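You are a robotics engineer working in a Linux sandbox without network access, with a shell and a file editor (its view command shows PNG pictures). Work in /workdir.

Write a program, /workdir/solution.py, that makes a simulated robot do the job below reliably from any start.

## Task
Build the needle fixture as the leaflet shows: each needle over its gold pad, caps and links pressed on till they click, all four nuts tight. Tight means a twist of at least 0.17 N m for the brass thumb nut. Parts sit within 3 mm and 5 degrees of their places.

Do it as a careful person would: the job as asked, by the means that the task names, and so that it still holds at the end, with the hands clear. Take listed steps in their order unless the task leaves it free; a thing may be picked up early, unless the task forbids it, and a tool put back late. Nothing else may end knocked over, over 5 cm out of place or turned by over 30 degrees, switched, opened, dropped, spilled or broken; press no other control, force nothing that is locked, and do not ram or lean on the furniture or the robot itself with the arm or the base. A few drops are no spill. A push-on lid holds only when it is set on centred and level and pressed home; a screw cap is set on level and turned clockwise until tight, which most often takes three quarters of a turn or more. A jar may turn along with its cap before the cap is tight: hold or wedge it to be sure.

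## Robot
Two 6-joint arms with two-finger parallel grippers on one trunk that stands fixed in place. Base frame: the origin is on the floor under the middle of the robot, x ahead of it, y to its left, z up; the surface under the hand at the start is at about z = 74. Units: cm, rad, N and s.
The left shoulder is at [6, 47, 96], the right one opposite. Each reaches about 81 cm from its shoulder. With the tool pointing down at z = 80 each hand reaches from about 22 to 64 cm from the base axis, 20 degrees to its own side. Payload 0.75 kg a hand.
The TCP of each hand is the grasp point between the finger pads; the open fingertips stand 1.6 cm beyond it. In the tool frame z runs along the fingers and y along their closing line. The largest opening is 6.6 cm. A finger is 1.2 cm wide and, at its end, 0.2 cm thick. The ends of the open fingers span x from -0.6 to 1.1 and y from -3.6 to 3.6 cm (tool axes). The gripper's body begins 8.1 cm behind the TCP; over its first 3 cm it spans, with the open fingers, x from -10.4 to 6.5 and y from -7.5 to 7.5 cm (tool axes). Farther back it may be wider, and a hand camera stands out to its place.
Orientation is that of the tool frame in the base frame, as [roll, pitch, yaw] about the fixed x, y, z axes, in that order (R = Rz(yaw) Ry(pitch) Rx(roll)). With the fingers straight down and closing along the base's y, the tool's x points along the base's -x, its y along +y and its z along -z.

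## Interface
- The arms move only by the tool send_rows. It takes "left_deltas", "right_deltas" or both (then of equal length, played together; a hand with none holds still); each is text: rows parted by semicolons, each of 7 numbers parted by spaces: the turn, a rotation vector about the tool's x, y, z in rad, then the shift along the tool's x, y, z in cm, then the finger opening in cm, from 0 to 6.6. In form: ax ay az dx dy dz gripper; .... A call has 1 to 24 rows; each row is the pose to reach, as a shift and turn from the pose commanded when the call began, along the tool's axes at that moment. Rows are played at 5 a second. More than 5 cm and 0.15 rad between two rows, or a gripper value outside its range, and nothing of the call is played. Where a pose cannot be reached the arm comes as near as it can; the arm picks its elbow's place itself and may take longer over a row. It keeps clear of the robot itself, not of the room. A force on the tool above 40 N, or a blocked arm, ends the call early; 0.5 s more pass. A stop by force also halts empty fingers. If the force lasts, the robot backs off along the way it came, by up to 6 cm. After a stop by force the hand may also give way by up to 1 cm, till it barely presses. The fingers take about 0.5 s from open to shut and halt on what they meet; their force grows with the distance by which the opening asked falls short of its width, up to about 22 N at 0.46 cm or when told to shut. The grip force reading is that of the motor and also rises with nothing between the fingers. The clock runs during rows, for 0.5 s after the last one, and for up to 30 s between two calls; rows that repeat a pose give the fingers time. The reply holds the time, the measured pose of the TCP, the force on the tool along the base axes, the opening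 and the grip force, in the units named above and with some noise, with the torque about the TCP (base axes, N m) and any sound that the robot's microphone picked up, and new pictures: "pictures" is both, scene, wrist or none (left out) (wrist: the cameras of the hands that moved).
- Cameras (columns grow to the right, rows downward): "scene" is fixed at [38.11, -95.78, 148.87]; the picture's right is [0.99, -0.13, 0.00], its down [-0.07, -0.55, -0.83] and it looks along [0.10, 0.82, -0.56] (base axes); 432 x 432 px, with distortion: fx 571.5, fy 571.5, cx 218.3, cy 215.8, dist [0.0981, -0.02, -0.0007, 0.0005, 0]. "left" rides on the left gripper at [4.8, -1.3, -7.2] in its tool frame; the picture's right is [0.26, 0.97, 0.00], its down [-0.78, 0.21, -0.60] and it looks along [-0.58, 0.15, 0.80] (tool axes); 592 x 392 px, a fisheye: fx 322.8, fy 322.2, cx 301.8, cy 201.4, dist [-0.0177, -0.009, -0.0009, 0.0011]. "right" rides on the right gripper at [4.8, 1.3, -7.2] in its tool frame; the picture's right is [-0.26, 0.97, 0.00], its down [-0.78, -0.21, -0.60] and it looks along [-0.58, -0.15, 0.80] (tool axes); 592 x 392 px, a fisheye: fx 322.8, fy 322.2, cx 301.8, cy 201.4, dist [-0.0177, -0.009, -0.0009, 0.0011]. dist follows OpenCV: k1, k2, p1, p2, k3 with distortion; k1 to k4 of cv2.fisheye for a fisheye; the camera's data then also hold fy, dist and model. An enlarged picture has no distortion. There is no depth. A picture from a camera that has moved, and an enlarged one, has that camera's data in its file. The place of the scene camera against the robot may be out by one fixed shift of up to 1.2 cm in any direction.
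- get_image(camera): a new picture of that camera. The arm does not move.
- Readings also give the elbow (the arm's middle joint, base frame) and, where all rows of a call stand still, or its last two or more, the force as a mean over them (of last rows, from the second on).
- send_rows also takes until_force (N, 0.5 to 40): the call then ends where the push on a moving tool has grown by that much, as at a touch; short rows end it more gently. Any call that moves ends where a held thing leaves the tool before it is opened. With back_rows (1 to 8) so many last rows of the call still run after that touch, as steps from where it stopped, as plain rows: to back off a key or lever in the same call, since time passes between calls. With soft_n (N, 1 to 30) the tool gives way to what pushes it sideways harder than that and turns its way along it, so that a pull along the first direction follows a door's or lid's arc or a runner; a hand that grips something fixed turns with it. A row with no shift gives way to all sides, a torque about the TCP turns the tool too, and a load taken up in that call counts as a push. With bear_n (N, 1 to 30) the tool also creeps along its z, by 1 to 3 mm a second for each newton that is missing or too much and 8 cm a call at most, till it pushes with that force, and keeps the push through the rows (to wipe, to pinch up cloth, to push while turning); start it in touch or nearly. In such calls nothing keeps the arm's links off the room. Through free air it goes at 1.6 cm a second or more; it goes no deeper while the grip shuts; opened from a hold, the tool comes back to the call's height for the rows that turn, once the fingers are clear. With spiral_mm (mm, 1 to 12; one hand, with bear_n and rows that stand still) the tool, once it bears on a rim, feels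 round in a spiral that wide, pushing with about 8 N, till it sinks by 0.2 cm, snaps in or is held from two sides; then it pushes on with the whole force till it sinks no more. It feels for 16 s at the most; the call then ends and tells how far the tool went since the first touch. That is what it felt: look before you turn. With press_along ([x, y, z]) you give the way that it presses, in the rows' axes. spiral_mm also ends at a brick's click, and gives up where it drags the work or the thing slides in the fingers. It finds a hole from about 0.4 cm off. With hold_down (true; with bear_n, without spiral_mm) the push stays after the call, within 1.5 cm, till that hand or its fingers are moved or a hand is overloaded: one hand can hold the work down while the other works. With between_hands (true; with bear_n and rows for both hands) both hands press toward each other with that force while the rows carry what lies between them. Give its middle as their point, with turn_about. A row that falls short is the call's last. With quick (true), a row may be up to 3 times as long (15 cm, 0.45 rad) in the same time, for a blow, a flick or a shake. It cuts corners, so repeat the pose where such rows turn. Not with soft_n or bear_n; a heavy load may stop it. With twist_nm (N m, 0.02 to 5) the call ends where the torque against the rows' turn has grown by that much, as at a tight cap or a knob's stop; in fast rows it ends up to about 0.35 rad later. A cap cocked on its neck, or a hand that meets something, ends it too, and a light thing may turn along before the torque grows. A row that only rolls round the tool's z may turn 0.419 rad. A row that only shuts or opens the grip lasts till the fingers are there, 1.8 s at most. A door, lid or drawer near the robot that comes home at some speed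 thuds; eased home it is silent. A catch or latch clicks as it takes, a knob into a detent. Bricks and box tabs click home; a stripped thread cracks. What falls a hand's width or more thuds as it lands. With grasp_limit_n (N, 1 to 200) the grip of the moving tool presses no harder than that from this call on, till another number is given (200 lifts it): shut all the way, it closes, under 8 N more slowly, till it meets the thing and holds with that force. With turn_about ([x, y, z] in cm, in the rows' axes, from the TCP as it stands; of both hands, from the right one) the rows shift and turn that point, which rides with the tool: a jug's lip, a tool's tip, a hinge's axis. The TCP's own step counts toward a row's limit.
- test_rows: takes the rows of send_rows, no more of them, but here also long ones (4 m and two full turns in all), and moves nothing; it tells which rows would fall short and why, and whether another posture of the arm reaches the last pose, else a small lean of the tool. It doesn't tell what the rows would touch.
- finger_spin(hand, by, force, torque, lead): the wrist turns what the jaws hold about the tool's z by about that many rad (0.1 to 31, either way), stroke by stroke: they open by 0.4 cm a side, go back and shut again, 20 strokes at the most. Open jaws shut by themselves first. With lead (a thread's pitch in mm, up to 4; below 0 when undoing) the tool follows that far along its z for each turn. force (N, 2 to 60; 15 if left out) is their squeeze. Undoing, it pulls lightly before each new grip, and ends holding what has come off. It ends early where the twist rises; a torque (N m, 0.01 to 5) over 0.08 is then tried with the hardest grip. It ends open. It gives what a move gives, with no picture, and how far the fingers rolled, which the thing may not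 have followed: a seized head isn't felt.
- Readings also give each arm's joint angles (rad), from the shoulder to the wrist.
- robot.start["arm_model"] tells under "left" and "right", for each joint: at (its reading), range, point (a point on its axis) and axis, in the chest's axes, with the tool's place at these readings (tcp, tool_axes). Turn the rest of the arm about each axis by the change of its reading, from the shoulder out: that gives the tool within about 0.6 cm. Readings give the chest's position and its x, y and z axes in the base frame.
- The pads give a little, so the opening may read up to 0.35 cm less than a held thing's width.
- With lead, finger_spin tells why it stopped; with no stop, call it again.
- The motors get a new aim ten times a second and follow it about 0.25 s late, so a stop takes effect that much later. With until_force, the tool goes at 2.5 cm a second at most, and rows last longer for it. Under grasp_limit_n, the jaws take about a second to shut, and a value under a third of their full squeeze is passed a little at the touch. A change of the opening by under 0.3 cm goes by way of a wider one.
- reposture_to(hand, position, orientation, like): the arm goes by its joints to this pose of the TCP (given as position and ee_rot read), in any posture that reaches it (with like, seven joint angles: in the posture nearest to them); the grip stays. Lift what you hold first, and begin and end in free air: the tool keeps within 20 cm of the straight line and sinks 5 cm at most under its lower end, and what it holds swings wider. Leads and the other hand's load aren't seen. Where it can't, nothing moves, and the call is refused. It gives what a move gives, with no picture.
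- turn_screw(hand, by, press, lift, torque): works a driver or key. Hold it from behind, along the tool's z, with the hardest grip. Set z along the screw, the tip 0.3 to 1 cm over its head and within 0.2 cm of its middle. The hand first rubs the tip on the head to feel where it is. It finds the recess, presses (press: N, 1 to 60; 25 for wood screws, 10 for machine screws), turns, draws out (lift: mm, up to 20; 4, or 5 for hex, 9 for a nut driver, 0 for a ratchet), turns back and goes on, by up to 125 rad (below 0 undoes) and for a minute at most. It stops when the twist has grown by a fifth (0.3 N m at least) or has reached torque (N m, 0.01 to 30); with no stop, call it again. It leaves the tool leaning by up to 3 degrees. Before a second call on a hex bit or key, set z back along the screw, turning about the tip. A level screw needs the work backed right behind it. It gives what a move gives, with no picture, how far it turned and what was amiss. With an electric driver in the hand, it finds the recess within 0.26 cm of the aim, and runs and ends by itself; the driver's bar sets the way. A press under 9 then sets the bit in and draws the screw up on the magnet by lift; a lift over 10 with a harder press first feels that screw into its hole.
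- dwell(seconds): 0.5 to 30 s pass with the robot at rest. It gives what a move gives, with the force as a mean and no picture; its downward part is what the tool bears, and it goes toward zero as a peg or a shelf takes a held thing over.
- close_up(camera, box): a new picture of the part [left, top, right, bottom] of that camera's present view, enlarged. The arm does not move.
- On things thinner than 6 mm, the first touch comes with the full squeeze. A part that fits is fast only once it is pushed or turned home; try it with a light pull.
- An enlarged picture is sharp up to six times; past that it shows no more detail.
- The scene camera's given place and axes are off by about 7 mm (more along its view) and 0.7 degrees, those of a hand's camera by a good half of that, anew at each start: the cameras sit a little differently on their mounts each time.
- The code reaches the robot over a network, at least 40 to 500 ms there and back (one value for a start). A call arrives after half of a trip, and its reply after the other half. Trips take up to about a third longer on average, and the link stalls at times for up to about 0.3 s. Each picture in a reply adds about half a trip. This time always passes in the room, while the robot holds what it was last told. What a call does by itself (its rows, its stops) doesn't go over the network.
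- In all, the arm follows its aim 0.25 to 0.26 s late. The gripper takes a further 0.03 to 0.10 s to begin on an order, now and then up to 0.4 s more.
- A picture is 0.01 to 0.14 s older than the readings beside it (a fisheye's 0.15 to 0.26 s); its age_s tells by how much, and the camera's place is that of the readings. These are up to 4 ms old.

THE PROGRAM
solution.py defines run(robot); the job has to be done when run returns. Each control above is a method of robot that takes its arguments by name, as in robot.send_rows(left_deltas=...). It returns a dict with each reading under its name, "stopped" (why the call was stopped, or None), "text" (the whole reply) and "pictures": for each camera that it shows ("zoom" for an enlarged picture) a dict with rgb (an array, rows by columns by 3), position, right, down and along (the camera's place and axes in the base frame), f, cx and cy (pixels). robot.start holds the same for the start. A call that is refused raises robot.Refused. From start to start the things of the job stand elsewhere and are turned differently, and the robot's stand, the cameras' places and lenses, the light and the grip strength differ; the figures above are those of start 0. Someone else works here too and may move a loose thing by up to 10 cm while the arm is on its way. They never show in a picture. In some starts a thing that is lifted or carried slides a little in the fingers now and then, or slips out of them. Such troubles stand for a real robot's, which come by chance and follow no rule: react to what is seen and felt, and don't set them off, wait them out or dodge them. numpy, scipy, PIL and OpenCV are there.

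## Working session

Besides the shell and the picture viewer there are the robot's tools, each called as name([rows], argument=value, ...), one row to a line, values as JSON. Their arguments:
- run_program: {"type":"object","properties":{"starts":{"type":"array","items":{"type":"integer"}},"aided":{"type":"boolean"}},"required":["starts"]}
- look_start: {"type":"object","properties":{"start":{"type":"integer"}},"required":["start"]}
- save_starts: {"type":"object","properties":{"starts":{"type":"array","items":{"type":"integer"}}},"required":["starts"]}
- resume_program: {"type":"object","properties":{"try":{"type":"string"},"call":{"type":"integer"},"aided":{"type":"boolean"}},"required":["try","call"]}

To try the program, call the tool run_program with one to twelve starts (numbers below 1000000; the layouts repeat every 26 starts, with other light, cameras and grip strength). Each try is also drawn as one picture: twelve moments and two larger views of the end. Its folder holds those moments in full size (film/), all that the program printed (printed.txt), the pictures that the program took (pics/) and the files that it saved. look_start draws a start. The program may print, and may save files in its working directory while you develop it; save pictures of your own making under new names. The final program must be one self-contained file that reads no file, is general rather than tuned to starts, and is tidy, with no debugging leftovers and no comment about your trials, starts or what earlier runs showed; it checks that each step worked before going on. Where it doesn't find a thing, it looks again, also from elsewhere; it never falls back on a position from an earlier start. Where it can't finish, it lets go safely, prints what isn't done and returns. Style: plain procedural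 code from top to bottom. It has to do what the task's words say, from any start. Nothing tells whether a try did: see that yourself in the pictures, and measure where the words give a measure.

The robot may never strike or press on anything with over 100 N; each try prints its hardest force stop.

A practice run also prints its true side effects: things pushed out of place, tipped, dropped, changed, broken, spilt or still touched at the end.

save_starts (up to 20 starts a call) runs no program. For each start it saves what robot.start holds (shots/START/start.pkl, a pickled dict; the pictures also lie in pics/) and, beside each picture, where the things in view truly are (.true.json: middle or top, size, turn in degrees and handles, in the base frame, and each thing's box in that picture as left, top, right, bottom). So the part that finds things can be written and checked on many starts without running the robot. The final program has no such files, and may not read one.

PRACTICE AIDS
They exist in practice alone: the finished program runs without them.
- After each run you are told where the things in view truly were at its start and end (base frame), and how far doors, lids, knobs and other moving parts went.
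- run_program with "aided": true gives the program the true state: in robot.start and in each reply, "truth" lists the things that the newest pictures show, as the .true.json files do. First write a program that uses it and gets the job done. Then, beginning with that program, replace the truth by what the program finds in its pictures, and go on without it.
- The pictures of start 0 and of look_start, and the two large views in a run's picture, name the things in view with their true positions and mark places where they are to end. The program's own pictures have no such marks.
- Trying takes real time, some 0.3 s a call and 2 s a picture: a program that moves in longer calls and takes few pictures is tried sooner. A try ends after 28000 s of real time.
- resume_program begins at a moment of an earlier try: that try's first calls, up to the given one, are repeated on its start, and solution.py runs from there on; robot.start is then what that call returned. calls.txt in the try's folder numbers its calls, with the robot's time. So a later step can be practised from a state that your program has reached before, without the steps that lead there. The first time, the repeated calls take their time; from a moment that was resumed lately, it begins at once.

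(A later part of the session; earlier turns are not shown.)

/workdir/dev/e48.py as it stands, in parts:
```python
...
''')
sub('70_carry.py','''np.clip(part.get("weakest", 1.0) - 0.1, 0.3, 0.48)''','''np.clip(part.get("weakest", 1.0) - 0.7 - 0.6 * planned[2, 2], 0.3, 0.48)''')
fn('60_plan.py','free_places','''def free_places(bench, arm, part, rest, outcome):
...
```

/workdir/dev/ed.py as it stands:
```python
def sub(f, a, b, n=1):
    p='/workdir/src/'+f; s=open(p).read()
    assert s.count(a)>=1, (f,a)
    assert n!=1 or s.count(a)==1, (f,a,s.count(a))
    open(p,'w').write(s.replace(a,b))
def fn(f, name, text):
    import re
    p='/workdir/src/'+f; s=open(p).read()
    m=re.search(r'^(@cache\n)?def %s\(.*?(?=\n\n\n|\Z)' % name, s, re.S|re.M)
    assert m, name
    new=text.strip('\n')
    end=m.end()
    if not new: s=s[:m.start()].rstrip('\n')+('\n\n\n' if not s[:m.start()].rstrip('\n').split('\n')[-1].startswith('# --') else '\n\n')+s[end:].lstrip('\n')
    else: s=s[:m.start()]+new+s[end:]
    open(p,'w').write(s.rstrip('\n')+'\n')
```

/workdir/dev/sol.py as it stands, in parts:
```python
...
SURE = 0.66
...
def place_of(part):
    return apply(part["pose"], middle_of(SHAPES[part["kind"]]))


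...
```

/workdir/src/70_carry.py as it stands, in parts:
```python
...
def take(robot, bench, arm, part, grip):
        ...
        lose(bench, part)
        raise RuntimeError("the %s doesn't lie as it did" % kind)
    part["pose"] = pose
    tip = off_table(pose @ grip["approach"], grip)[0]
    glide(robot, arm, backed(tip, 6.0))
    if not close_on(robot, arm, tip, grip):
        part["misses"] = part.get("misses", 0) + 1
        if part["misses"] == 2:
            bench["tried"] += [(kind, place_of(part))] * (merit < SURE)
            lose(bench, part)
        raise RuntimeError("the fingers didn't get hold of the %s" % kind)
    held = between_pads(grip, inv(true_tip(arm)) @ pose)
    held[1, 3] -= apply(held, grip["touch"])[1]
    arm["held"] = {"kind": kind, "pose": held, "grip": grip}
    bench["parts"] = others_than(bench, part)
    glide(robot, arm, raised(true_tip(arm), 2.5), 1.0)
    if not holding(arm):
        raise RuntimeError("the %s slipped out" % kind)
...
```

```bash
cd /workdir/src; cat 75_fit.py 80_drag.py
```

```text
# ---------------------------------------------------------------- fitting a part

def sight_base(robot, bench, arm, around):
    """A view of the base round a point, and the base's frame as that view shows it."""
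    inward = (bench["plate"][:3, 3] - around) * [0.25, 0.25, 0]
    for radius, rough in ((6.0, False), (11.0, False), (11.0, True)):
        if not rough:
            view = look(robot, arm, np.r_[box_round(around, radius - 1.0), box_round(around + inward, radius)])
        sight = sight_plate(view, bench["plate"], rough)
        if sight is not None:
            seen = view["frame"] @ inv(sight["frame"])
            note("  dots #%d %d" % (view["n"], sight["count"]), (apply(seen @ inv(bench["plate"]), around) - around).round(2), np.degrees(rot_vector(seen[:3, :3] @ bench["plate"][:3, :3].T)).round(1))  #D
            if lean_of(seen) < 0.06:
                bench["plate"] = bench["planned plate"] = flat_frame(seen[0, 3], seen[1, 3], PLATE_TOP, yaw_of(seen))
                return view, seen
    bench["base lost"] = True
    raise RuntimeError("the base isn't where it was")


def aim_at(robot, bench, arm, goal):
    """Sees the base and the held part in one picture; gives the fingertips' frame with the part at its goal."""
    view, seen = sight_base(robot, bench, arm, place_of(held_part(arm)))
    if check_held(arm, view) < 0.35:
        raise RuntimeError("the %s sits askew in the fingers" % arm["held"]["kind"])
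    return seen @ goal @ inv(arm["held"]["pose"])


def settle(robot, arm, tip, offset):
    """Comes down on tip in stages, each making up for the miss of the last; gives the offset that it takes."""
    for _ in range(2):
        glide(robot, arm, raised(shifted(tip, offset), 1.0))
        for height in (0.5, 0.0):
            glide(robot, arm, raised(shifted(tip, offset), height), 0.5)
            miss = miss_of(arm, tip) * [1, 1, 0]
            note("    settle", miss_of(arm, raised(tip, height)).round(2))  #D
            offset = np.clip(offset + 0.5 * miss, -0.4, 0.4)
        if np.linalg.norm(miss) < 0.1:
            break
    return offset


def wiggle(robot, arm, tip, size, turn):
    """Feels round tip in a spiral, pressing lightly."""
    path = []
    for t in np.linspace(0, 1, 21)[1:]:
        shift = size * np.sqrt(t) * np.array([np.cos(15 * t), np.sin(15 * t), 0]) * (t < 1)
        path.append(joints_for(arm, frame(tip[:3, 3] + shift, rot_z(turn * np.sin(3 * np.pi * t)) @ tip[:3, :3]), arm["q"]))
    follow(robot, arm, path)


def sink_to(robot, arm, tip, offset, height, feel):
    """Lowers the held part to a height over its goal, feeling round if asked; tells whether it got there."""
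    glide(robot, arm, raised(shifted(tip, offset), height), 0.4)
    note("    sink to %.2f" % height, (-miss_of(arm, tip)).round(2), st(arm))  #D
    if -miss_of(arm, tip)[2] > height + 0.3 and feel:
        wiggle(robot, arm, raised(shifted(tip, offset), height), 0.3, 0.035 * (SHAPES[arm["held"]["kind"]]["period"] > 0))
        note("    wiggled", (-miss_of(arm, tip)).round(2), st(arm))  #D
    return -miss_of(arm, tip)[2] < height + 0.3


def press(robot, arm, tip):
    """Presses straight down toward tip, harder and harder, till a click is heard or the hand slips past it."""
    for force in (8, 14, 19, 23, 27, 31):
        miss = miss_of(arm, tip)
        if not arm["clicked"] and miss[2] < 0.55 and np.linalg.norm(miss[:2]) < 0.45:
            q = joints_for(arm, raised(tip, -miss[2]), arm["q"])
            J = forward(arm, q)[1]
            way = np.sign(np.linalg.solve(J, [0, 0, -1, 0, 0, 0])) * [0, 1, 1, 0, 0, 0]
            play(robot, arm, [lead(arm, q, way) - J[2] * force / STIFFNESS] * 3)
            note("    press", force, (-miss_of(arm, tip)).round(2), st(arm))  #D
    play(robot, arm, [lead(arm, arm["q"], 0)] * 2)


def push_home(robot, arm, step, tip, offset, misses, refits):
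    """Takes the held part from over its place down into it; tells whether it may be let go there."""
    kind, _, entry = step
    if kind == "nut":
        return sink_to(robot, arm, tip, offset, 0.45, False) or -miss_of(arm, tip)[2] < 0.9
    if kind == "board":
        sink_to(robot, arm, tip, offset, -0.2, False)
        wiggle(robot, arm, raised(shifted(tip, offset), -0.3), 0.4, 0.03)
        note("    wiggled", (-miss_of(arm, tip)).round(2), st(arm))  #D
        return -miss_of(arm, tip)[2] < 0.2
    if not sink_to(robot, arm, tip, offset, entry - 0.6, misses > 0):
        return False
    if kind in SNAPS:
        press(robot, arm, shifted(tip, miss_of(arm, tip) * [-0.5, -0.5, 0]))
        return arm["clicked"] or (misses * refits > 0 and np.linalg.norm(miss_of(arm, tip) * [2, 2, 1]) < 0.6)
    offset = (offset - miss_of(arm, tip) * [1, 1, 0]) / 2
    if not sink_to(robot, arm, tip, offset, entry - 1.3, True):
        return False
    return sink_to(robot, arm, tip, offset, -0.05, kind != "pillar") or kind == "pillar"


def insert(robot, bench, arm, step):
    """Puts the held part in its place, and leaves the fingers on it."""
    kind, goal, entry = step
    TAG[0] = "fit " + kind  #D
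    costs = site_costs(bench, arm, step, np.array([arm["held"]["grip"]]), bench["plate"])[:, 0]
    if not np.isfinite(costs.min()):
        raise RuntimeError("the %s can't be fitted as it is held" % kind)
    goal, as_taken = flat_frame(*goal) @ turns_of(kind)[costs.argmin()], arm["held"]["pose"]
    move_over(robot, arm, lifted(bench["plate"] @ goal @ inv(as_taken)))
    tip, offset, misses = aim_at(robot, bench, arm, goal), np.zeros(3), 0
    arm["clicked"] = False
    for attempt in range(7):
        offset = settle(robot, arm, raised(tip, entry + 0.45), offset)
        tip = aim_at(robot, bench, arm, goal)
        note("  off", (-miss_of(arm, tip)).round(2))  #D
        if np.linalg.norm(miss_of(arm, tip)[:2]) < 0.12 + 0.03 * attempt:
            if push_home(robot, arm, step, tip, offset, misses, bench["refits"]):
                return tip
            misses += 1
            glide(robot, arm, raised(true_tip(arm), entry + 1.5 + miss_of(arm, tip)[2]), 1.0)
            if misses == 4:
                break
            if misses == 2:
                arm["held"]["pose"] = as_taken
            tip = aim_at(robot, bench, arm, goal)
    bench["refits"] += 1
    raise RuntimeError("the %s won't go in" % kind)


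def roll_to(robot, arm, angle, grip, stride=0.41, **options):
    """Sets the grip, then rolls the wrist alone; gives the reason if that stopped early."""
    by = angle + arm["sign"] * arm["q"][5]
    count = int(abs(by) / stride) + 1
    steps = [np.r_[0, 0, 0, 0, 0, by * min(1, i / count)] for i in range(count + 2)]
    return send(robot, arm, steps, [grip] * len(steps), **options)


def grip_nut(robot, arm, point):
    """Turns the wrist back, brings its axis over a stud and the fingertips level with point, and shuts them on the nut."""
    if roll_to(robot, arm, -2.75, 3.3):
        return False
    wrist = inv(step_frame(arm["errors"][6:12]) @ arm["mount"] @ arm["tip"])
    tip = hand_frame(point, yaw_of(true_tip(arm)) + np.pi) @ frame(wrist[:3, 2] * wrist[2, 3] / wrist[2, 2] - wrist[:3, 3])
    note("    regrip", (-miss_of(arm, tip)).round(2))  #D
    if np.linalg.norm(miss_of(arm, tip) * [1, 1, 0.7]) > 0.28:
        settle(robot, arm, tip, np.zeros(3))
    play(robot, arm, [lead(arm, joints_for(arm, tip, arm["q"]), 0)] * 3, 0.0)
    note("        ->", (-miss_of(arm, tip)).round(2), st(arm))  #D
    return arm["width"] > 1.9 and np.linalg.norm(miss_of(arm, tip)) < 0.65


def stroke(robot, arm, angle, stride, twist):
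    """Turns the nut in the fingers till the wrist is at angle; tells whether the twist rose by that much first."""
    stopped = roll_to(robot, arm, angle, 0.0, stride, twist_nm=twist)
    note("    stroke %.2f q5 %.2f z %.2f" % (stride, arm["q"][5], true_tip(arm)[2, 3] - PLATE_TOP), st(arm))  #D
    return "torque" in (stopped or "")


def screw_down(robot, arm, point):
    """Turns the nut in the fingers down in quick strokes and tight in a slow one; tells whether it came tight."""
    seated, stops = False, 0
    for _ in range(22):
        if seated and (stroke(robot, arm, -1.8, 0.1, NUT_TWIST) or stops == 4):
            return True
        seated = not seated and stroke(robot, arm, 2.75, 0.41, 0.1)
        stops += seated
        if not grip_nut(robot, arm, point):
            return False
    return False


def in_place(robot, bench, arm, step):
    """Looks from above whether a part sits where it belongs; one that is seen beside its place is loose again."""
    kind, goal, _ = step
    TAG[0] = "check " + kind  #D
    part = {"kind": kind, "pose": bench["plate"] @ flat_frame(*goal), "merit": 0.0, "weakest": 0.5}
    allowed = np.array([0.2, 0.14, 0.04]) + 0.03 * bench["refits"] if kind == "board" else np.array([0.25, 0.25, 0.06])
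    wanted = 2 if kind in SNAPS else 1
    for lean, roll in ((0.0, 0.0), (0.25, 0.35), (0.1, -0.35)):
        view_from(robot, arm, place_of(part), 19, 0.3, lean, 0.0, roll)
        view, seen = sight_base(robot, bench, arm, place_of(part))
        view["least"] = 0.5
        depth = 0.2 if kind == "nut" and not bench["placed"]["fast"] else 0.0
        pose = make_out([view], kind, [seen @ flat_frame(*goal)], 0.15, depth)
        off, merit = frame_step(inv(seen @ flat_frame(*goal)) @ pose), merit_of([view], kind, pose)
        LOG[view["n"]]["fit"] = (kind, pose)  #D
        note("  check #%d %.2f" % (view["n"], merit), off[:3].round(2), np.degrees(off[3:]).round(1), truth_of(robot, kind))  #D
        if "arm" in kind and wrong_way_up(view, SHAPES[kind], pose):
            pose = rolled(pose, np.pi)
        elif merit > 0.4 and (np.abs(off[[0, 1, 5]]) < allowed).all():
            wanted -= 1
        if not wanted:
            return True
        if merit > part["merit"]:
            part.update(pose=pose, merit=merit)
    if part["merit"] > LIKELY:
        bench["parts"].append(part)
    else:
        lose(bench, part)
    return False


def press_on_top(robot, bench, arm, step):
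    """Presses on a part that stands in its place with the shut fingertips; tells whether it clicked."""
    kind, goal, _ = step
    top = apply(bench["plate"] @ flat_frame(*goal), [0, 0, body_of(SHAPES[kind])[:, 2].max()])
    tip = hand_frame(top, heading_to(arm, top))
    arm["clicked"] = False
    move_over(robot, arm, raised(tip, 2.5), 0.0)
    settle(robot, arm, raised(tip, 0.9), np.zeros(3))
    press(robot, arm, tip)
    glide(robot, arm, raised(true_tip(arm), 3.0))
    return arm["clicked"]


def tighten_again(robot, bench, arm, step):
    """Takes hold of a nut that stands on its stud and screws it down; tells whether it came tight."""
    stud = apply(bench["plate"] @ flat_frame(*step[1]), [0, 0, NUT_GRIP])
    move_over(robot, arm, raised(hand_frame(stud, heading_to(arm, stud)), 3.0), 3.6)
    try:
        return grip_nut(robot, arm, stud) and screw_down(robot, arm, stud)
    finally:
        let_go(robot, arm, 3.3)


def secure(robot, bench):
    """Checks the part last put in, and presses or screws it home if it isn't yet."""
    step = kind, goal, _ = STEPS[len(bench["fitted"])]
    placed = bench["placed"]
    arm = call_on(robot, bench, nearest_arm(bench, apply(bench["plate"], goal[:3])))
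    if not (kind in SNAPS and placed["fast"]) and not in_place(robot, bench, arm, step):
        bench.update(placed=None, refits=bench["refits"] + 1)
        raise RuntimeError("the %s isn't in place" % kind)
    if placed["fast"] or placed["tries"] == 3:
        bench["fitted"].append({"kind": kind, "goal": flat_frame(*goal), "fast": placed["fast"]})
        bench.update(placed=None, refits=0)
        note("FITTED", kind, placed["fast"])  #D
    else:
        placed["tries"] += 1
        placed["fast"] = (tighten_again if kind == "nut" else press_on_top)(robot, bench, arm, step)


def fit_next(robot, bench):
    """Takes the leaflet's next part and fits it, or brings it to where that can be done."""
    step = kind, _, _ = STEPS[len(bench["fitted"])]
    parts = [part for part in bench["parts"] if part["kind"] == kind]
    if not parts:
        if not search(robot, bench, kind, True):
            raise LookupError("no %s is to be found" % kind)
        return
    cost, arm, grip, part = min([direct_way(bench, part, step) + (part,) for part in parts], key=lambda way: way[0])
    note("direct %s %.1f" % (kind, cost))  #D
    if grip is None or lying_on(bench, part):
        relay(robot, bench, part)
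        return
    take(robot, bench, arm, part, grip)
    tip = insert(robot, bench, arm, step)
    stud = apply(tip @ arm["held"]["pose"], [0, 0, NUT_GRIP])
    bench["placed"], arm["held"] = {"fast": False, "tries": 0}, None
    try:
        bench["placed"]["fast"] = screw_down(robot, arm, stud) if kind == "nut" else kind not in SNAPS or arm["clicked"]
    finally:
        let_go(robot, arm, min(grip["opening"], grip["width"] + 1.2))


# ---------------------------------------------------------------- bringing the base into reach

def upright_reach(arm, toward):
    """How far from its shoulder the arm can turn a nut."""
    heading, radii = heading_to(arm, toward), np.arange(45, 65, 0.1)
    tips = np.tile(hand_frame((0, 0, PLATE_TOP + 4.3), heading), (len(radii), 1, 1))
    tips[:, :2, 3] = arm["points"][1, :2] + radii[:, None] * [np.cos(heading), np.sin(heading)]
    return radii[margin_of(arm, rough_joints(arm, tips)) > 0.06].max()


def out_of_reach(bench, plate):
    """By how much the worst of the base's places lies beyond the better arm's reach."""
    places = apply(plate, [(*at, 0) for at in STUDS + PINS + SOCKETS])[:, :2]
    return np.min([np.linalg.norm(places - arm["points"][1, :2], axis=1) - arm["reach"] for arm in bench["arms"]], axis=0).max()


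def fits_from_afar(bench):
    """Whether the next part is one of the two wide ones, and a leaning hand can lay it on the base as that stands."""
    step = STEPS[len(bench["fitted"])]
    return step[0] in WIDE and any(fitting_costs(bench, arm, step, bench["plate"]).min() < 7 for arm in bench["arms"])


def dragged(plate, handle, shift):
    """The base's frame once a point of it is drawn on by a small shift; the rest trails behind."""
    at = apply(plate, handle)
    lever = (at - plate[:3, 3]) / np.linalg.norm(handle)
    return frame(at + shift, rot_z(np.cross(lever, shift)[2] / 18)) @ frame(-at) @ plate


def swept_by(plates):
    swept = np.zeros(MAP_SIZE, np.uint8)
    for plate in plates:
        cv2.fillConvexPoly(swept, np.transpose(cells_of(plate_corners(plate))[::-1]).astype(np.int32), 1)
    return swept > 0


def handle_for(bench, arm):
    """The frame and the grips of the corner socket on the arm's side, or of the link once that covers it."""
    for part in bench["fitted"]:
        if "link" in part["kind"] and part["goal"][1, 3] * arm["sign"] > 0:
            return part["goal"], grips_for(part["kind"])
    return flat_frame(*SOCKETS[0 if arm["sign"] > 0 else -1], 0), grips_for("socket")


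def room_round(bench, handle, parts):
    """The obstacles round a handle, without the handle itself."""
    base = {"solids": [solid for solid in BASE["solids"] if solid[:2] != tuple(handle[:2, 3])]}
    fitted = on_base(dict(bench, fitted=[part for part in bench["fitted"] if part["goal"] is not handle]), bench["plate"])[1:]
    return obstacles([(base, bench["plate"])] + fitted + shapes_of(parts), bench["clutter"])


def pull_costs(arm, handle, grips, plates, layers):
    """For each grip its cost, least with a finger behind the handle, and through how many of the frames it can pull."""
    tips = np.tile(plates[0] @ handle @ grips["frame"], (len(plates), 1, 1, 1))
    shifts = ((np.array(plates) - plates[0]) @ handle)[:, :3, 3]
    tips[..., :3, 3] += shifts[:, None]
    counts = np.cumprod(margin_of(arm, rough_joints(arm, tips)) > 0.03, axis=0).sum(axis=0)
    across = 1 - np.abs(tips[0, :, :3, 1] @ shifts[1])
    costs = hand_costs(arm, tips[0], grips, layers) + grips["cost"] + 5 * across + 2 * (counts < len(plates))
    return np.where(counts >= min(6, len(plates)), costs, np.inf), counts


def plan_drag(bench):
    """The best straight pull on a corner of the base: its cost, the arm and the base's frames on the way."""
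    passable = bench["free"].astype(np.uint8)
    passable[max(0, bench["front edge"] - int(3.0 / CELL)):bench["front edge"]] = 1
    room = cv2.distanceTransform(passable, cv2.DIST_L2, 5) * CELL
    footprints = [heights(shapes_of([part])) > 0 for part in bench["parts"]]
    ways = [(np.inf, None, None)]
    for arm in bench["arms"]:
        handle, grips = handle_for(bench, arm)
        layers = room_round(bench, handle, [])
        for angle in np.radians(np.arange(-10, 100, 4)):
            plates, way = [bench["plate"]], np.array([-np.cos(angle), arm["sign"] * np.sin(angle), 0])
            while len(plates) < 36 and out_of_reach(bench, plates[-1]) > -1.2:
                plates.append(dragged(plates[-1], handle[:3, 3], way))
            effort = pull_costs(arm, handle, grips, plates, layers)[0].min()
            while out_of_reach(bench, plates[-1]) < -0.3:
                fresh = swept_by(plates) & ~swept_by(plates[:1])
                near = widened(fresh, 1.0) > 0
                turn = abs(yaw_of(inv(bench["first plate"]) @ plates[-1]))
                cost = (effort + 0.15 * len(plates) + 4 * max(0.0, 1.2 + out_of_reach(bench, plates[-1]))
                        + 40 * max(0.0, turn - 0.35) + sum((near & footprint).any() for footprint in footprints)
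                        + 5 * max(0.0, 1.5 - room[fresh].min()) + 3 * CELL ** 2 * (room[fresh] == 0).sum())
                ways.append((cost, arm, plates))
                plates = plates[:-1]
    return min(ways, key=lambda way: way[0])


def find_base(robot, bench, arm, guess):
    """Finds the base anew, near guess first."""
    TAG[0] = "base"  #D
    call_on(robot, bench, arm)
    if not any(locate_base(robot, bench, arm, place) for place in (guess, AHEAD, AHEAD - [0, 16, 0], AHEAD + [0, 16, 0])):
        raise LookupError("the base is not to be found")
    bench.update({"planned plate": bench["plate"], "base lost": False})


def bring_base(robot, bench):
    """Clears one part out of the base's way or, once the way is clear, draws the base into reach."""
    cost, arm, plates = plan_drag(bench)
    if not np.isfinite(cost):
        raise LookupError("the base can't be brought into reach")
    bench["planned plate"], bench["reserved"] = plates[-1], widened(swept_by(plates), 1.0) > 0
    in_way = [part for part in bench["parts"] if (bench["reserved"] & (heights(shapes_of([part])) > 0)).any()]
    note("drag plan %.1f" % cost, arm["side"], len(plates), plates[-1][:2, 3].round(1), "%.0f" % np.degrees(yaw_of(plates[-1])), [part["kind"] for part in in_way])  #D
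    if in_way:
        relay(robot, bench, max(in_way, key=lambda part: radius_of(SHAPES[part["kind"]])))
        return
    TAG[0] = "drag"  #D
    handle, grips = handle_for(bench, arm)
    costs, counts = pull_costs(arm, handle, grips, plates, room_round(bench, handle, bench["parts"]))
    if not np.isfinite(costs.min()):
        corner = (plates[0] @ handle)[:3, 3]
        relay(robot, bench, min(bench["parts"], key=lambda part: np.linalg.norm(place_of(part) - corner)))
        return
    grip, plates = grips[costs.argmin()], plates[:counts[costs.argmin()]]
    note("  pull", len(plates), "cost %.1f" % costs.min(), "lean %.0f" % np.degrees(np.pi - lean_of(grip["frame"])), "along %.2f" % abs((plates[0] @ handle @ grip["frame"])[:3, 1] @ ((plates[1] - plates[0]) @ handle)[:3, 3]))  #D
    call_on(robot, bench, arm)
    move_over(robot, arm, vantage(arm, plates[0] @ handle @ grip["frame"], 8.0, 0.0), OPEN)
    _, seen = sight_base(robot, bench, arm, apply(plates[0], handle[:3, 3] * [0.6, 0.7, 0]))
    if np.linalg.norm(((seen - plates[0]) @ handle)[:3, 3]) > 1.5:
        return
    if not close_on(robot, arm, bench["plate"] @ handle @ grip["frame"], grip):
        raise RuntimeError("the fingers didn't get hold of the base")
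    end = shifted(true_tip(arm), ((plates[-1] - plates[0]) @ handle)[:3, 3] - [0, 0, 0.3])
    bench["base lost"] = True
    try:
        glide(robot, arm, shifted(blend(true_tip(arm), end, 0.1), [0, 0, -0.25]), 0.7)
        for lag in (0.0, 1.0):
            glide(robot, arm, shifted(end, lag * miss_of(arm, end) * [1, 1, 0]), 0.7)
            note("  dragged", miss_of(arm, end).round(2), st(arm))  #D
        glide(robot, arm, true_tip(arm))
    finally:
        bench["plate"] = shifted(plates[-1], -miss_of(arm, end) * [1, 1, 0])
        bench["reserved"] = np.zeros(MAP_SIZE, bool)
        let_go(robot, arm, grip["opening"])
    find_base(robot, bench, arm, bench["plate"][:3, 3])
    calibrate(robot, bench, arm, True, 3)
    note("base at", bench["plate"][:2, 3].round(1), "%.0f" % np.degrees(yaw_of(bench["plate"])), "out %.1f" % out_of_reach(bench, bench["plate"]))  #D
```

```bash
cd /workdir/dev; cat > e51.py <<'E'
from ed import *
sub('70_carry.py','''            bench["tried"] += [(kind, place_of(part))] * (merit < SURE)
''','''            if merit < SURE:
                bench["tried"].append((kind, place_of(part)))
''')
E
python3 e51.py; grep -n '\] \* (' ../src/*.py | cut -c1-200; grep -n '\] \* [a-z]' ../src/*.py | cut -c1-160; cat n.sh; W=170 ./n.sh 030/83 290 540 "settle|sink|dots|blotch"
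```

```text
../src/30_camera.py:13:        plane = X[:, :2] * (bent / radius)[:, None]
../src/30_camera.py:72:            cloud = corners[:, None] + np.linspace(0, 1, 6)[:, None, None, None] * (corners - corners[:, None])
../src/60_plan.py:189:    rests = [(upright, 0), ((np.pi, 0, 0), 80)] + [((0, 0.6, 0), 8)] * (kind == "cap")
../src/20_arm.py:69:    x, y, z = np.moveaxis(tools[..., :3, 3] - tools[..., :3, 2] * hand - shoulder - e[12:15], -1, 0)
../src/20_arm.py:78:    along, side, up = [(v[..., None] * tools[..., :3, :3]).sum(axis=-2) for v in (along, side, np.cross(along, side))]
../src/20_arm.py:80:                     arm["sign"] * np.arctan2(-side[..., 2], -up[..., 2]), np.arccos(np.clip(along[..., 2], -1, 1)),
../src/20_arm.py:81:                     arm["sign"] * np.arctan2(-along[..., 1], -along[..., 0])], axis=-1) - e[:6]
../src/20_arm.py:125:    arm["q"] = q + np.linalg.lstsq(np.r_[J, np.eye(6)] * weight[:, None], miss * weight, rcond=None)[0]
../src/20_arm.py:159:        stopped = send(robot, arm, steps, [arm["grip"] if grip is None else grip] * len(steps))
../src/30_camera.py:128:    spots = pixels[:, None] + offsets[:, None] * across[:, None]
../src/30_camera.py:138:    return pixels + offset[:, None] * across, across, found
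../src/40_calibrate.py:9:    light = image[..., 0] * np.float32(0.6) + image[..., 1] * np.float32(0.4)
../src/50_shapes.py:26:        posts = [(x + size[0] * np.cos(a), y + size[0] * np.sin(a)) for a in (toward + spread, toward - spread)]
../src/50_shapes.py:45:            a, b = (way[:, :2] ** 2).sum(axis=1), (way[:, :2] * at[:, :2]).sum(axis=1)
../src/50_shapes.py:181:            i, j = half - np.round((points @ R.T)[:, :2] * scale).astype(int).T
../src/50_shapes.py:190:        spots = ((blanks[:, :3] @ R.T)[:, :2] * scale + [i + half, j + half])[:, ::-1]
../src/50_shapes.py:202:    return 0.5 * coloured * max(0.0, (seen[:, :2] * doubled(directions)).sum(axis=1).mean())
../src/50_shapes.py:227:    return ((seen[:, :count, :2] * expected).sum(axis=2) @ weights / max(clear[:count] @ weights, cut["least"]),
../src/50_shapes.py:314:            bar = (sample(cut["layers"], pixels[None])[0, :, :2] * doubled(directions)).sum()
../src/57_stock.py:172:    rounds = [(everywhere, 0.4, LIKELY)] + [(everywhere + [4, -5, 0], -0.4, FAINT)] * needed
../src/60_plan.py:61:        local[..., 1] += grips["width"][some, None] * by_width + grips["opening"][some, None] * by_opening
../src/60_plan.py:105:    roll = -arm["sign"] * rough_joints(arm, tips)[..., 5]
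../src/60_plan.py:182:    aside[..., :2, 3] -= 5 * tips[..., :2, 1] * tips[..., 2:3, 1]
../src/70_carry.py:116:        search = np.array(spread)[:, None] * motions
../src/75_fit.py:71:            play(robot, arm, [lead(arm, q, way) - J[2] * force / STIFFNESS] * 3)
../src/75_fit.py:128:    by = angle + arm["sign"] * arm["q"][5]
../src/75_fit.py:131:    return send(robot, arm, steps, [grip] * len(steps), **options)
../src/75_fit.py:139:    tip = hand_frame(point, yaw_of(true_tip(arm)) + np.pi) @ frame(wrist[:3, 2] * wrist[2, 3] / wrist[2, 2] - wrist[:3, 3])
../src/80_drag.py:42:        if "link" in part["kind"] and part["goal"][1, 3] * arm["sign"] > 0:
../src/80_drag.py:76:            plates, way = [bench["plate"]], np.array([-np.cos(angle), arm["sign"] * np.sin(angle), 0])
#!/bin/bash
# n.sh run/start from to [filter-out]
awk -v a=$2 -v b=$3 '$1>=a && $1<=b' /workdir/runs/${1/\//_start}/notes.txt | grep -v -E "${4:-^$}" | sed -E 's/^ *([0-9]+) +[0-9]+/\1/; s/  +/ /g; s/\[ /[/g; s/ \]/]/g; s/stopped in row//; s/\(the readings.*//; s/; the commanded pose.*//' | cut -c1-${W:-150}
290 drag plan 6.7 right 20 [40.5 -13.] -19 ['pillar', 'pillar', 'pillar']
290 relay cost 2.9
290 take pillar right [38.5 -23. 75.2] lean 0 x 0.0 w 1.58 span 1.58 cost 0.0
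292 seen #89 0.78 [-0.02 0.05 -0.] [0. 0. 0.]
295 at grip [0.03 0.06 0.01]
296 shut 1.41 of 1.58
297 put pillar [42.2 -28.2 74.] lean 0 cost 2.9
298 REHEARSED DROP pillar [38.6 -23.4 83.6]
299 heard: thud
300 TROUBLE the held thing left the tool (rehearsed) 
301 search pillar 2
307 drag plan 6.7 right 20 [40.5 -13.] -19 ['pillar', 'pillar', 'pillar']
307 relay cost 2.8
307 take pillar right [42.8 -23.9 75.2] lean 0 x 0.0 w 1.58 span 1.58 cost 0.0
309 seen #94 0.80 [-0.05 -0.05 -0.] [0. -0. -0.]
312 at grip [-0.08 0.07 -0.02]
313 shut 1.43 of 1.58
314 put pillar [42. -28. 74.] lean 0 cost 2.8
316 in hand #95 [0.71 0.69 0.7 0.61] w 1.43 [-0.09 0.01 -0.02 0. 0.1 0.]
317 down [-0.15 0.03 -0.03]
319 drag plan 5.7 right 20 [40.5 -13.] -19 ['pillar', 'pillar']
319 relay cost 3.2
319 take pillar right [46.6 -18.1 75.2] lean 9 x 0.0 w 1.58 span 1.58 cost 0.0
321 seen #96 0.88 [0.04 0.02 -0.] [0. -0. -0.]
324 at grip [0.11 0.05 -0.15]
325 shut 1.48 of 1.58
326 put pillar [45.5 -29.5 74.] lean 0 cost 3.0
328 in hand #97 [0.58 0.54 0.58 0.46] w 1.48 [0.16 0.01 -0.29 0. -0. 0.]
329 down [-0.03 0.01 -0.12]
331 drag plan 4.7 right 20 [40.5 -13.] -19 ['pillar']
331 relay cost 3.5
331 take pillar right [38.7 -23.4 75.2] lean 0 x 0.0 w 1.58 span 1.58 cost 0.0
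333 seen #98 0.80 [0.04 0.07 0.] [-0. 0. 0.]
336 at grip [0.01 0.02 0.13]
337 shut 1.48 of 1.58
338 put pillar [42.8 -40.5 74.] lean 0 cost 3.5
339 TROUBLE  9 (right hand): the held thing left the tool
340 search pillar 2
352 inspect pillar 0.44 -> 0.53 odds 0.61 [32.1 -30.2 75.2] lean 0
352 drag plan 3.7 right 20 [40.5 -13.] -19 []
352 pull 20 cost 0.7 lean 9 along 0.99
356 at grip [-0.17 -0.29 0.1]
357 shut 1.11 of 1.10
360 dragged [-1.13 -0.37 -0.41] w 1.07 F [12. 8. -0.] Mz 0.09 
361 dragged [-0.24 -0.02 -0.44] w 1.07 F [11. 7. 0.] Mz 0.00 
366 plate score 0.72
373 base at [41. -13.4] -23 out -1.4
373 direct cap 0.3
373 take cap right [50.2 -26.7 74.8] lean 0 x 0.0 w 1.57 span 1.57 cost 0.0
375 seen #111 0.78 [-0.08 0.04 -0.] [-0. 0. -0.]
378 at grip [-0.04 0.01 -0.04]
379 shut 1.45 of 1.57
382 in hand #112 [0.65 0.62 0.62 0.52] w 1.45 [-0. 0.01 -0.05 0. -0. -0.]
386 in hand #113 [0.79 0.76 0.76 0.63] w 1.45 [-0. 0.02 -0.05 0. -0. -0.]
386 off [0. -0.01 1.37]
388 heard: snap
388 press 8 [-0.01 0.02 0.03] w 1.45 F [4. 6. 11.] Mz 0.07 
391 FITTED cap True
391 direct cap 0.4
391 take cap right [37.7 -28. 74.8] lean 0 x 0.0 w 1.57 span 1.57 cost 0.0
393 seen #114 0.20 [1.75 -0.36 0.] [-0. 0. -0.]
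393 TROUBLE the cap doesn't lie as it did 
393 search cap 2
403 inspect cap 0.40 -> 0.46 odds 0.52 [34. -36.3 74.8] lean 180
407 inspect cap 0.38 -> 0.46 odds 0.51 [34. -36.3 74.8] lean 180
411 inspect cap 0.36 -> 0.32 odds 0.40 [38.9 -28. 74.8] lean 180
415 inspect cap 0.35 -> 0.33 odds 0.41 [38.9 -28. 74.8] lean 180
419 inspect cap 0.32 -> 0.46 odds 0.51 [34.1 -36.2 74.8] lean 180
419 search cap 4
435 inspect cap 0.51 -> 0.51 odds 0.56 [33.3 -46.8 74.8] lean 180
439 inspect cap 0.42 -> 0.47 odds 0.52 [34. -36.3 74.8] lean 180
443 inspect cap 0.34 -> 0.31 odds 0.39 [38.7 -29.2 74.8] lean 180
447 inspect cap 0.32 -> 0.33 odds 0.41 [38.7 -29.1 74.8] lean 180
447 search cap 14
499 inspect cap 0.43 -> 0.46 odds 0.51 [34. -36.3 74.8] lean 180
506 inspect cap 0.38 -> 0.26 odds 0.34 [57.4 22.2 74.8] lean 180
513 inspect cap 0.35 -> 0.32 odds 0.40 [38.9 -28. 74.8] lean 180
520 inspect cap 0.33 -> 0.20 odds 0.24 [45.6 19.2 74.9] lean 0
520 doubtful 0.51 [33.3 -46.8 74.8]
520 direct cap inf
520 relay cost 60.2
520 take cap right [33.3 -46.8 74.8] lean 43 x 0.0 w 3.20 span 3.20 cost 7.0
525 seen #181 0.34 [1.81 0.02 -0.] [-0. -0. 0.]
528 at grip [0.03 -0.02 -0.14]
529 shut 0.00 of 3.20
531 TROUBLE the fingers didn't get hold of the cap 
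531 direct cap inf
531 relay cost 60.7
531 take cap right [35.1 -46.7 74.8] lean 25 x 0.0 w 3.20 span 3.20 cost 7.0
533 seen #182 0.34 [-0.45 0.71 0.] [-0. 0. 0.]
536 at grip [-0.01 0.08 0.08]
537 shut 0.00 of 3.20
539 CRASH Traceback (most recent call last):
```

```bash
cd /workdir/dev; cat y9.py | head -30; python3 y9.py 7 030/83:35,-29,75:340 2>&1 | tail -3
```

```text
from off import *
# y9.py R run:x,y,z:from_call ... : the search views round a place
ims=[]; R=float(sys.argv[1])
for arg in sys.argv[2:]:
    run,c,a=arg.split(':'); c=np.array(c.split(','),float); d=pickle.load(open('/workdir/runs/%s/log.pkl'%run.replace('/','_start'),'rb'))
    vs=[v for v in d['views'] if v['call']>=int(a) and ('target' in v or v['tag']=='inspect')]
    for v in vs: v['rgb']=cv2.imdecode(v['jpg'],1)[:,:,::-1].copy(); v['clear']=clear_of_fingers(v)
    for v in views_of(vs,c,R*0.6)[:8:2]:
        k=cut_out(v,c,R,150/R); ims.append(label(k['rgb'].clip(0,255).astype(np.uint8)[:300,:300],'%s %d %s c%d'%(run,v['n'],v['tag'],v['call'])))
    while len(ims)%4: ims.append(np.zeros((300,300,3),np.uint8))
show(ims,4)
```

```bash
cd /workdir/dev; W=170 ./n.sh 030/96 660 1100 "settle|sink|dots|blotch|in hand|at grip"; echo; W=170 ./n.sh 030/87 236 300 "settle|sink|dots|blotch|in hand|at grip"
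```

```text
665 off [0.13 -0.01 2.01]
669 off [0.01 -0.01 1.7]
676 check #161 0.89 [-0.05 -0.04 0.] [-0. 0. -0.2] truth [2.2 1.81 2.2]
676 FITTED yellow arm True
676 REHEARSED FLIP green arm
676 relay cost 40.5
676 take green arm left [36.1 8.3 74.5] lean 42 x 4.5 w 0.57 span 0.57 cost 7.0
681 seen #162 0.70 [0. 0.07 -0.01] [-0.2 -0.7 0.7]
685 shut 0.51 of 0.57
686 put green arm [31.2 -5.5 75.1] lean 106 cost 32.9
690 down [-0.13 0.01 -0.08]
692 search green arm 2
705 inspect green arm 0.79 -> 0.88 odds 1.03 [33.9 -1.4 75.] lean 179
705 direct green arm inf
705 relay cost 35.8
705 take green arm left [33.9 -1.4 75.] lean 42 x 4.5 w 0.57 span 0.57 cost 7.8
710 seen #170 0.92 [0.05 -0.1 0.01] [-0.1 0.3 -0.2]
714 shut 0.49 of 0.57
715 put green arm [35. 3.7 74.8] lean 74 cost 23.3
716 REHEARSED DROP green arm [34.7 -0.4 83.6]
718 TROUBLE the held thing left the tool (rehearsed) 
719 search green arm 2
738 inspect green arm 0.72 -> 0.91 odds 1.06 [34.1 -1.7 75.] lean 179
738 direct green arm inf
738 relay cost 113.3
738 take green arm right [34.1 -1.7 75.] lean 1 x 0.0 w 1.79 span 1.79 cost 5.0
740 seen #177 0.91 [0.03 0.02 0.01] [-0.2 -0.3 0.1]
744 shut 1.68 of 1.79
745 put green arm [48.9 -24.4 74.9] lean 180 cost 107.3
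748 down [-0.2 -0.14 -0.05]
750 search green arm 2
760 inspect green arm 0.79 -> 0.91 odds 1.06 [51.1 -22. 75.] lean 179
760 direct green arm inf
760 relay cost 111.8
760 take green arm right [51.1 -22. 75.] lean 1 x 0.0 w 1.79 span 1.79 cost 5.0
763 seen #185 0.91 [-0.1 -0.02 0.03] [-0.1 0.4 -0.3]
767 shut 1.72 of 1.79
768 put green arm [47.3 -23.8 74.9] lean 180 cost 106.9
771 down [0.06 0.05 0.01]
773 search green arm 2
784 inspect green arm 0.87 -> 0.86 odds 1.01 [48.8 -21.3 75.] lean 178
784 direct green arm inf
784 relay cost 112.2
784 take green arm right [48.8 -21.3 75.] lean 2 x 0.0 w 1.79 span 1.79 cost 5.8
786 seen #193 0.86 [0.03 0.07 -0.01] [-0.2 -0.1 -0.6]
790 shut 1.71 of 1.79
791 put green arm [48.4 -23.9 74.9] lean 180 cost 106.7
794 down [-0. -0.06 -0.05]
796 search green arm 2
806 inspect green arm 0.90 -> 0.86 odds 1.01 [49.7 -21. 75.] lean 178
806 direct green arm inf
806 relay cost 112.1
806 take green arm right [49.7 -21. 75.] lean 7 x 0.0 w 1.79 span 1.79 cost 5.0
808 seen #201 0.92 [0.08 0.05 -0.01] [-0.1 -0.3 -0.7]
812 shut 1.71 of 1.79
813 put green arm [48.9 -23.4 74.9] lean 180 cost 107.1
816 down [-0.02 -0.04 0.16]
818 search green arm 2
828 inspect green arm 0.89 -> 0.88 odds 1.03 [50.1 -20.6 75.1] lean 177
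828 direct green arm inf
828 relay cost 112.0
828 take green arm right [50.1 -20.6 75.1] lean 3 x 0.0 w 1.79 span 1.79 cost 5.0
830 seen #209 0.86 [0.18 0.05 -0.01] [-0.3 -0.2 -0.8]
834 shut 1.71 of 1.79
835 put green arm [48. -22.7 74.9] lean 180 cost 106.8
839 down [-0.04 -0.05 -0.02]
841 search green arm 2
851 inspect green arm 0.71 -> 0.87 odds 1.02 [50.3 -25.2 74.8] lean 174
851 direct green arm inf
851 relay cost 112.5
851 take green arm right [50.3 -25.2 74.8] lean 6 x 0.0 w 1.79 span 1.79 cost 5.0
853 seen #217 0.89 [-0.09 -0.14 -0.] [-0. 0.3 -0.5]
857 shut 1.73 of 1.79
858 put green arm [47.7 -23.5 74.9] lean 180 cost 106.8
862 down [-0.06 -0.01 0.09]
864 search green arm 2
874 inspect green arm 0.83 -> 0.85 odds 1.00 [49.2 -20.8 75.] lean 178
874 direct green arm inf
874 relay cost 111.8
874 take green arm right [49.2 -20.8 75.] lean 2 x 0.0 w 1.79 span 1.79 cost 5.0
876 seen #225 0.87 [0.07 0.03 -0.02] [-0.2 -0.2 -0.5]
880 shut 1.72 of 1.79
881 put green arm [48.2 -23.7 74.9] lean 180 cost 107.0
884 down [-0.13 -0.09 0.09]
886 search green arm 2
896 inspect green arm 0.79 -> 0.84 odds 0.99 [48.5 -20.6 74.9] lean 177
896 direct green arm inf
896 relay cost 112.0
896 take green arm right [48.5 -20.6 74.9] lean 3 x 0.0 w 1.79 span 1.79 cost 5.0
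898 seen #233 0.91 [0.01 0.11 -0.01] [0. -0. -0.2]
902 shut 1.72 of 1.79
903 put green arm [48.8 -24.2 74.9] lean 180 cost 106.8
906 down [-0.03 0.09 -0.01]
908 search green arm 2
918 inspect green arm 0.80 -> 0.83 odds 0.98 [48.6 -21.2 74.8] lean 179
918 direct green arm inf
918 relay cost 112.4
918 take green arm right [48.6 -21.2 74.8] lean 9 x 0.0 w 1.79 span 1.79 cost 5.0
920 seen #241 0.96 [-0.02 0.05 0.] [0.1 -0.3 -0.4]
924 shut 1.68 of 1.79
925 put green arm [48.2 -23.5 74.9] lean 180 cost 106.8
928 down [0.02 -0.07 0.07]
930 search green arm 2
940 inspect green arm 0.82 -> 0.92 odds 1.07 [49.9 -20.9 75.] lean 179
940 direct green arm inf
940 relay cost 111.8
940 take green arm right [49.9 -20.9 75.] lean 1 x 0.0 w 1.79 span 1.79 cost 5.0
943 seen #249 0.90 [-0.07 -0.05 0.02] [-0.1 0.3 -0.4]
947 shut 1.73 of 1.79
948 put green arm [48.2 -22.3 74.9] lean 180 cost 107.0
953 down [-0.03 0.01 0.01]
955 search green arm 2
966 inspect green arm 0.84 -> 0.85 odds 1.00 [50.8 -24.4 74.8] lean 179
966 direct green arm inf
966 relay cost 112.3
966 take green arm right [50.8 -24.4 74.8] lean 1 x 0.0 w 1.79 span 1.79 cost 5.0
968 seen #257 0.87 [-0.05 -0.12 0.02] [-0.2 0.2 -0.1]
972 shut 1.70 of 1.79
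973 put green arm [48.6 -24.3 74.9] lean 180 cost 106.7
976 down [0.05 -0.04 0.17]
978 search green arm 2
988 inspect green arm 0.75 -> 0.89 odds 1.04 [51.1 -22.6 75.] lean 179
988 direct green arm inf
988 relay cost 111.9
988 take green arm right [51.1 -22.6 75.] lean 1 x 0.0 w 1.79 span 1.79 cost 5.0
990 seen #265 0.90 [0.06 -0.01 -0.01] [-0.3 0.2 -0.4]
994 shut 1.70 of 1.79
995 put green arm [48. -24.2 74.9] lean 180 cost 106.8
998 down [0.08 0.12 0.05]
1000 search green arm 2
1010 inspect green arm 0.89 -> 0.90 odds 1.05 [49.9 -21.9 75.] lean 179
1010 direct green arm inf
1010 relay cost 111.7
1010 take green arm right [49.9 -21.9 75.] lean 1 x 0.0 w 1.79 span 1.79 cost 5.0
1013 seen #273 0.90 [-0.13 -0.01 0.02] [-0. 0.4 -0.3]
1017 shut 1.68 of 1.79
1018 put green arm [48.1 -21.9 74.9] lean 180 cost 107.1
1023 down [-0.08 -0.16 0.05]
1025 search green arm 2
1036 inspect green arm 0.55 -> 0.69 odds 0.84 [51.1 -23.3 74.8] lean 180

239 shut 2.26 of 2.38
240 put nut [39. -29.2 74.] lean 0 cost 2.2
241 TROUBLE  9 (right hand): the held thing left the tool
242 search nut 2
254 inspect nut 0.40 -> 0.63 odds 0.78 [39.7 -15.3 75.2] lean 90
254 drag plan 11.3 right 26 [37.1 -9.] -10 ['pillar', 'nut']
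254 relay cost 11.2
254 take nut right [39.7 -15.3 75.2] lean 40 x 0.0 w 2.38 span 2.38 cost 5.0
254 TROUBLE out of the right arm's reach 
254 drag plan 11.3 right 26 [37.1 -9.] -10 ['pillar', 'nut']
254 relay cost 15.9
254 take nut right [39.7 -15.3 75.2] lean 43 x 0.0 w 2.38 span 2.38 cost 5.0
254 TROUBLE out of the right arm's reach 
254 drag plan 11.3 right 26 [37.1 -9.] -10 ['pillar', 'nut']
254 relay cost 18.1
254 take nut right [39.7 -15.3 75.2] lean 50 x 0.0 w 2.38 span 2.55 cost 10.6
254 TROUBLE out of the right arm's reach 
254 drag plan 11.3 right 26 [37.1 -9.] -10 ['pillar', 'nut']
254 relay cost 18.9
254 take nut right [39.7 -15.3 75.2] lean 38 x 0.0 w 2.38 span 2.38 cost 10.0
254 TROUBLE out of the right arm's reach 
254 drag plan 11.3 right 26 [37.1 -9.] -10 ['pillar', 'nut']
254 relay cost 19.7
254 take nut right [39.7 -15.3 75.2] lean 37 x 0.0 w 2.38 span 2.55 cost 10.6
254 TROUBLE out of the right arm's reach 
254 drag plan 11.3 right 26 [37.1 -9.] -10 ['pillar', 'nut']
254 relay cost 21.0
254 take nut right [39.7 -15.3 75.2] lean 43 x 0.0 w 2.38 span 2.38 cost 12.6
254 TROUBLE out of the right arm's reach 
254 drag plan 11.3 right 26 [37.1 -9.] -10 ['pillar', 'nut']
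254 relay cost 31.0
254 take nut left [39.7 -15.3 75.2] lean 47 x 0.0 w 2.38 span 2.55 cost 11.4
259 seen #85 0.73 [0.13 0.04 0.] [0. -0. 0.2]
263 shut 2.36 of 2.38
264 put nut [30.5 5.8 74.] lean 0 cost 7.3
268 down [0.1 0.06 0.03]
270 drag plan 10.3 right 26 [37.1 -9.] -10 ['pillar']
270 relay cost 1.8
270 take pillar right [43.6 -6.6 75.2] lean 0 x 0.0 w 1.58 span 1.58 cost 0.0
276 seen #87 0.80 [0.04 0.06 -0.] [0. 0. -0.]
280 shut 1.45 of 1.58
281 put pillar [35. -30. 74.] lean 0 cost 1.9
285 down [-0.08 -0.13 -0.17]
287 drag plan 9.3 right 26 [37.1 -9.] -10 []
287 pull 26 cost 2.3 lean 26 along 0.85
292 shut 1.09 of 1.10
297 TROUBLE  18 (right hand): the held thing left the tool
```

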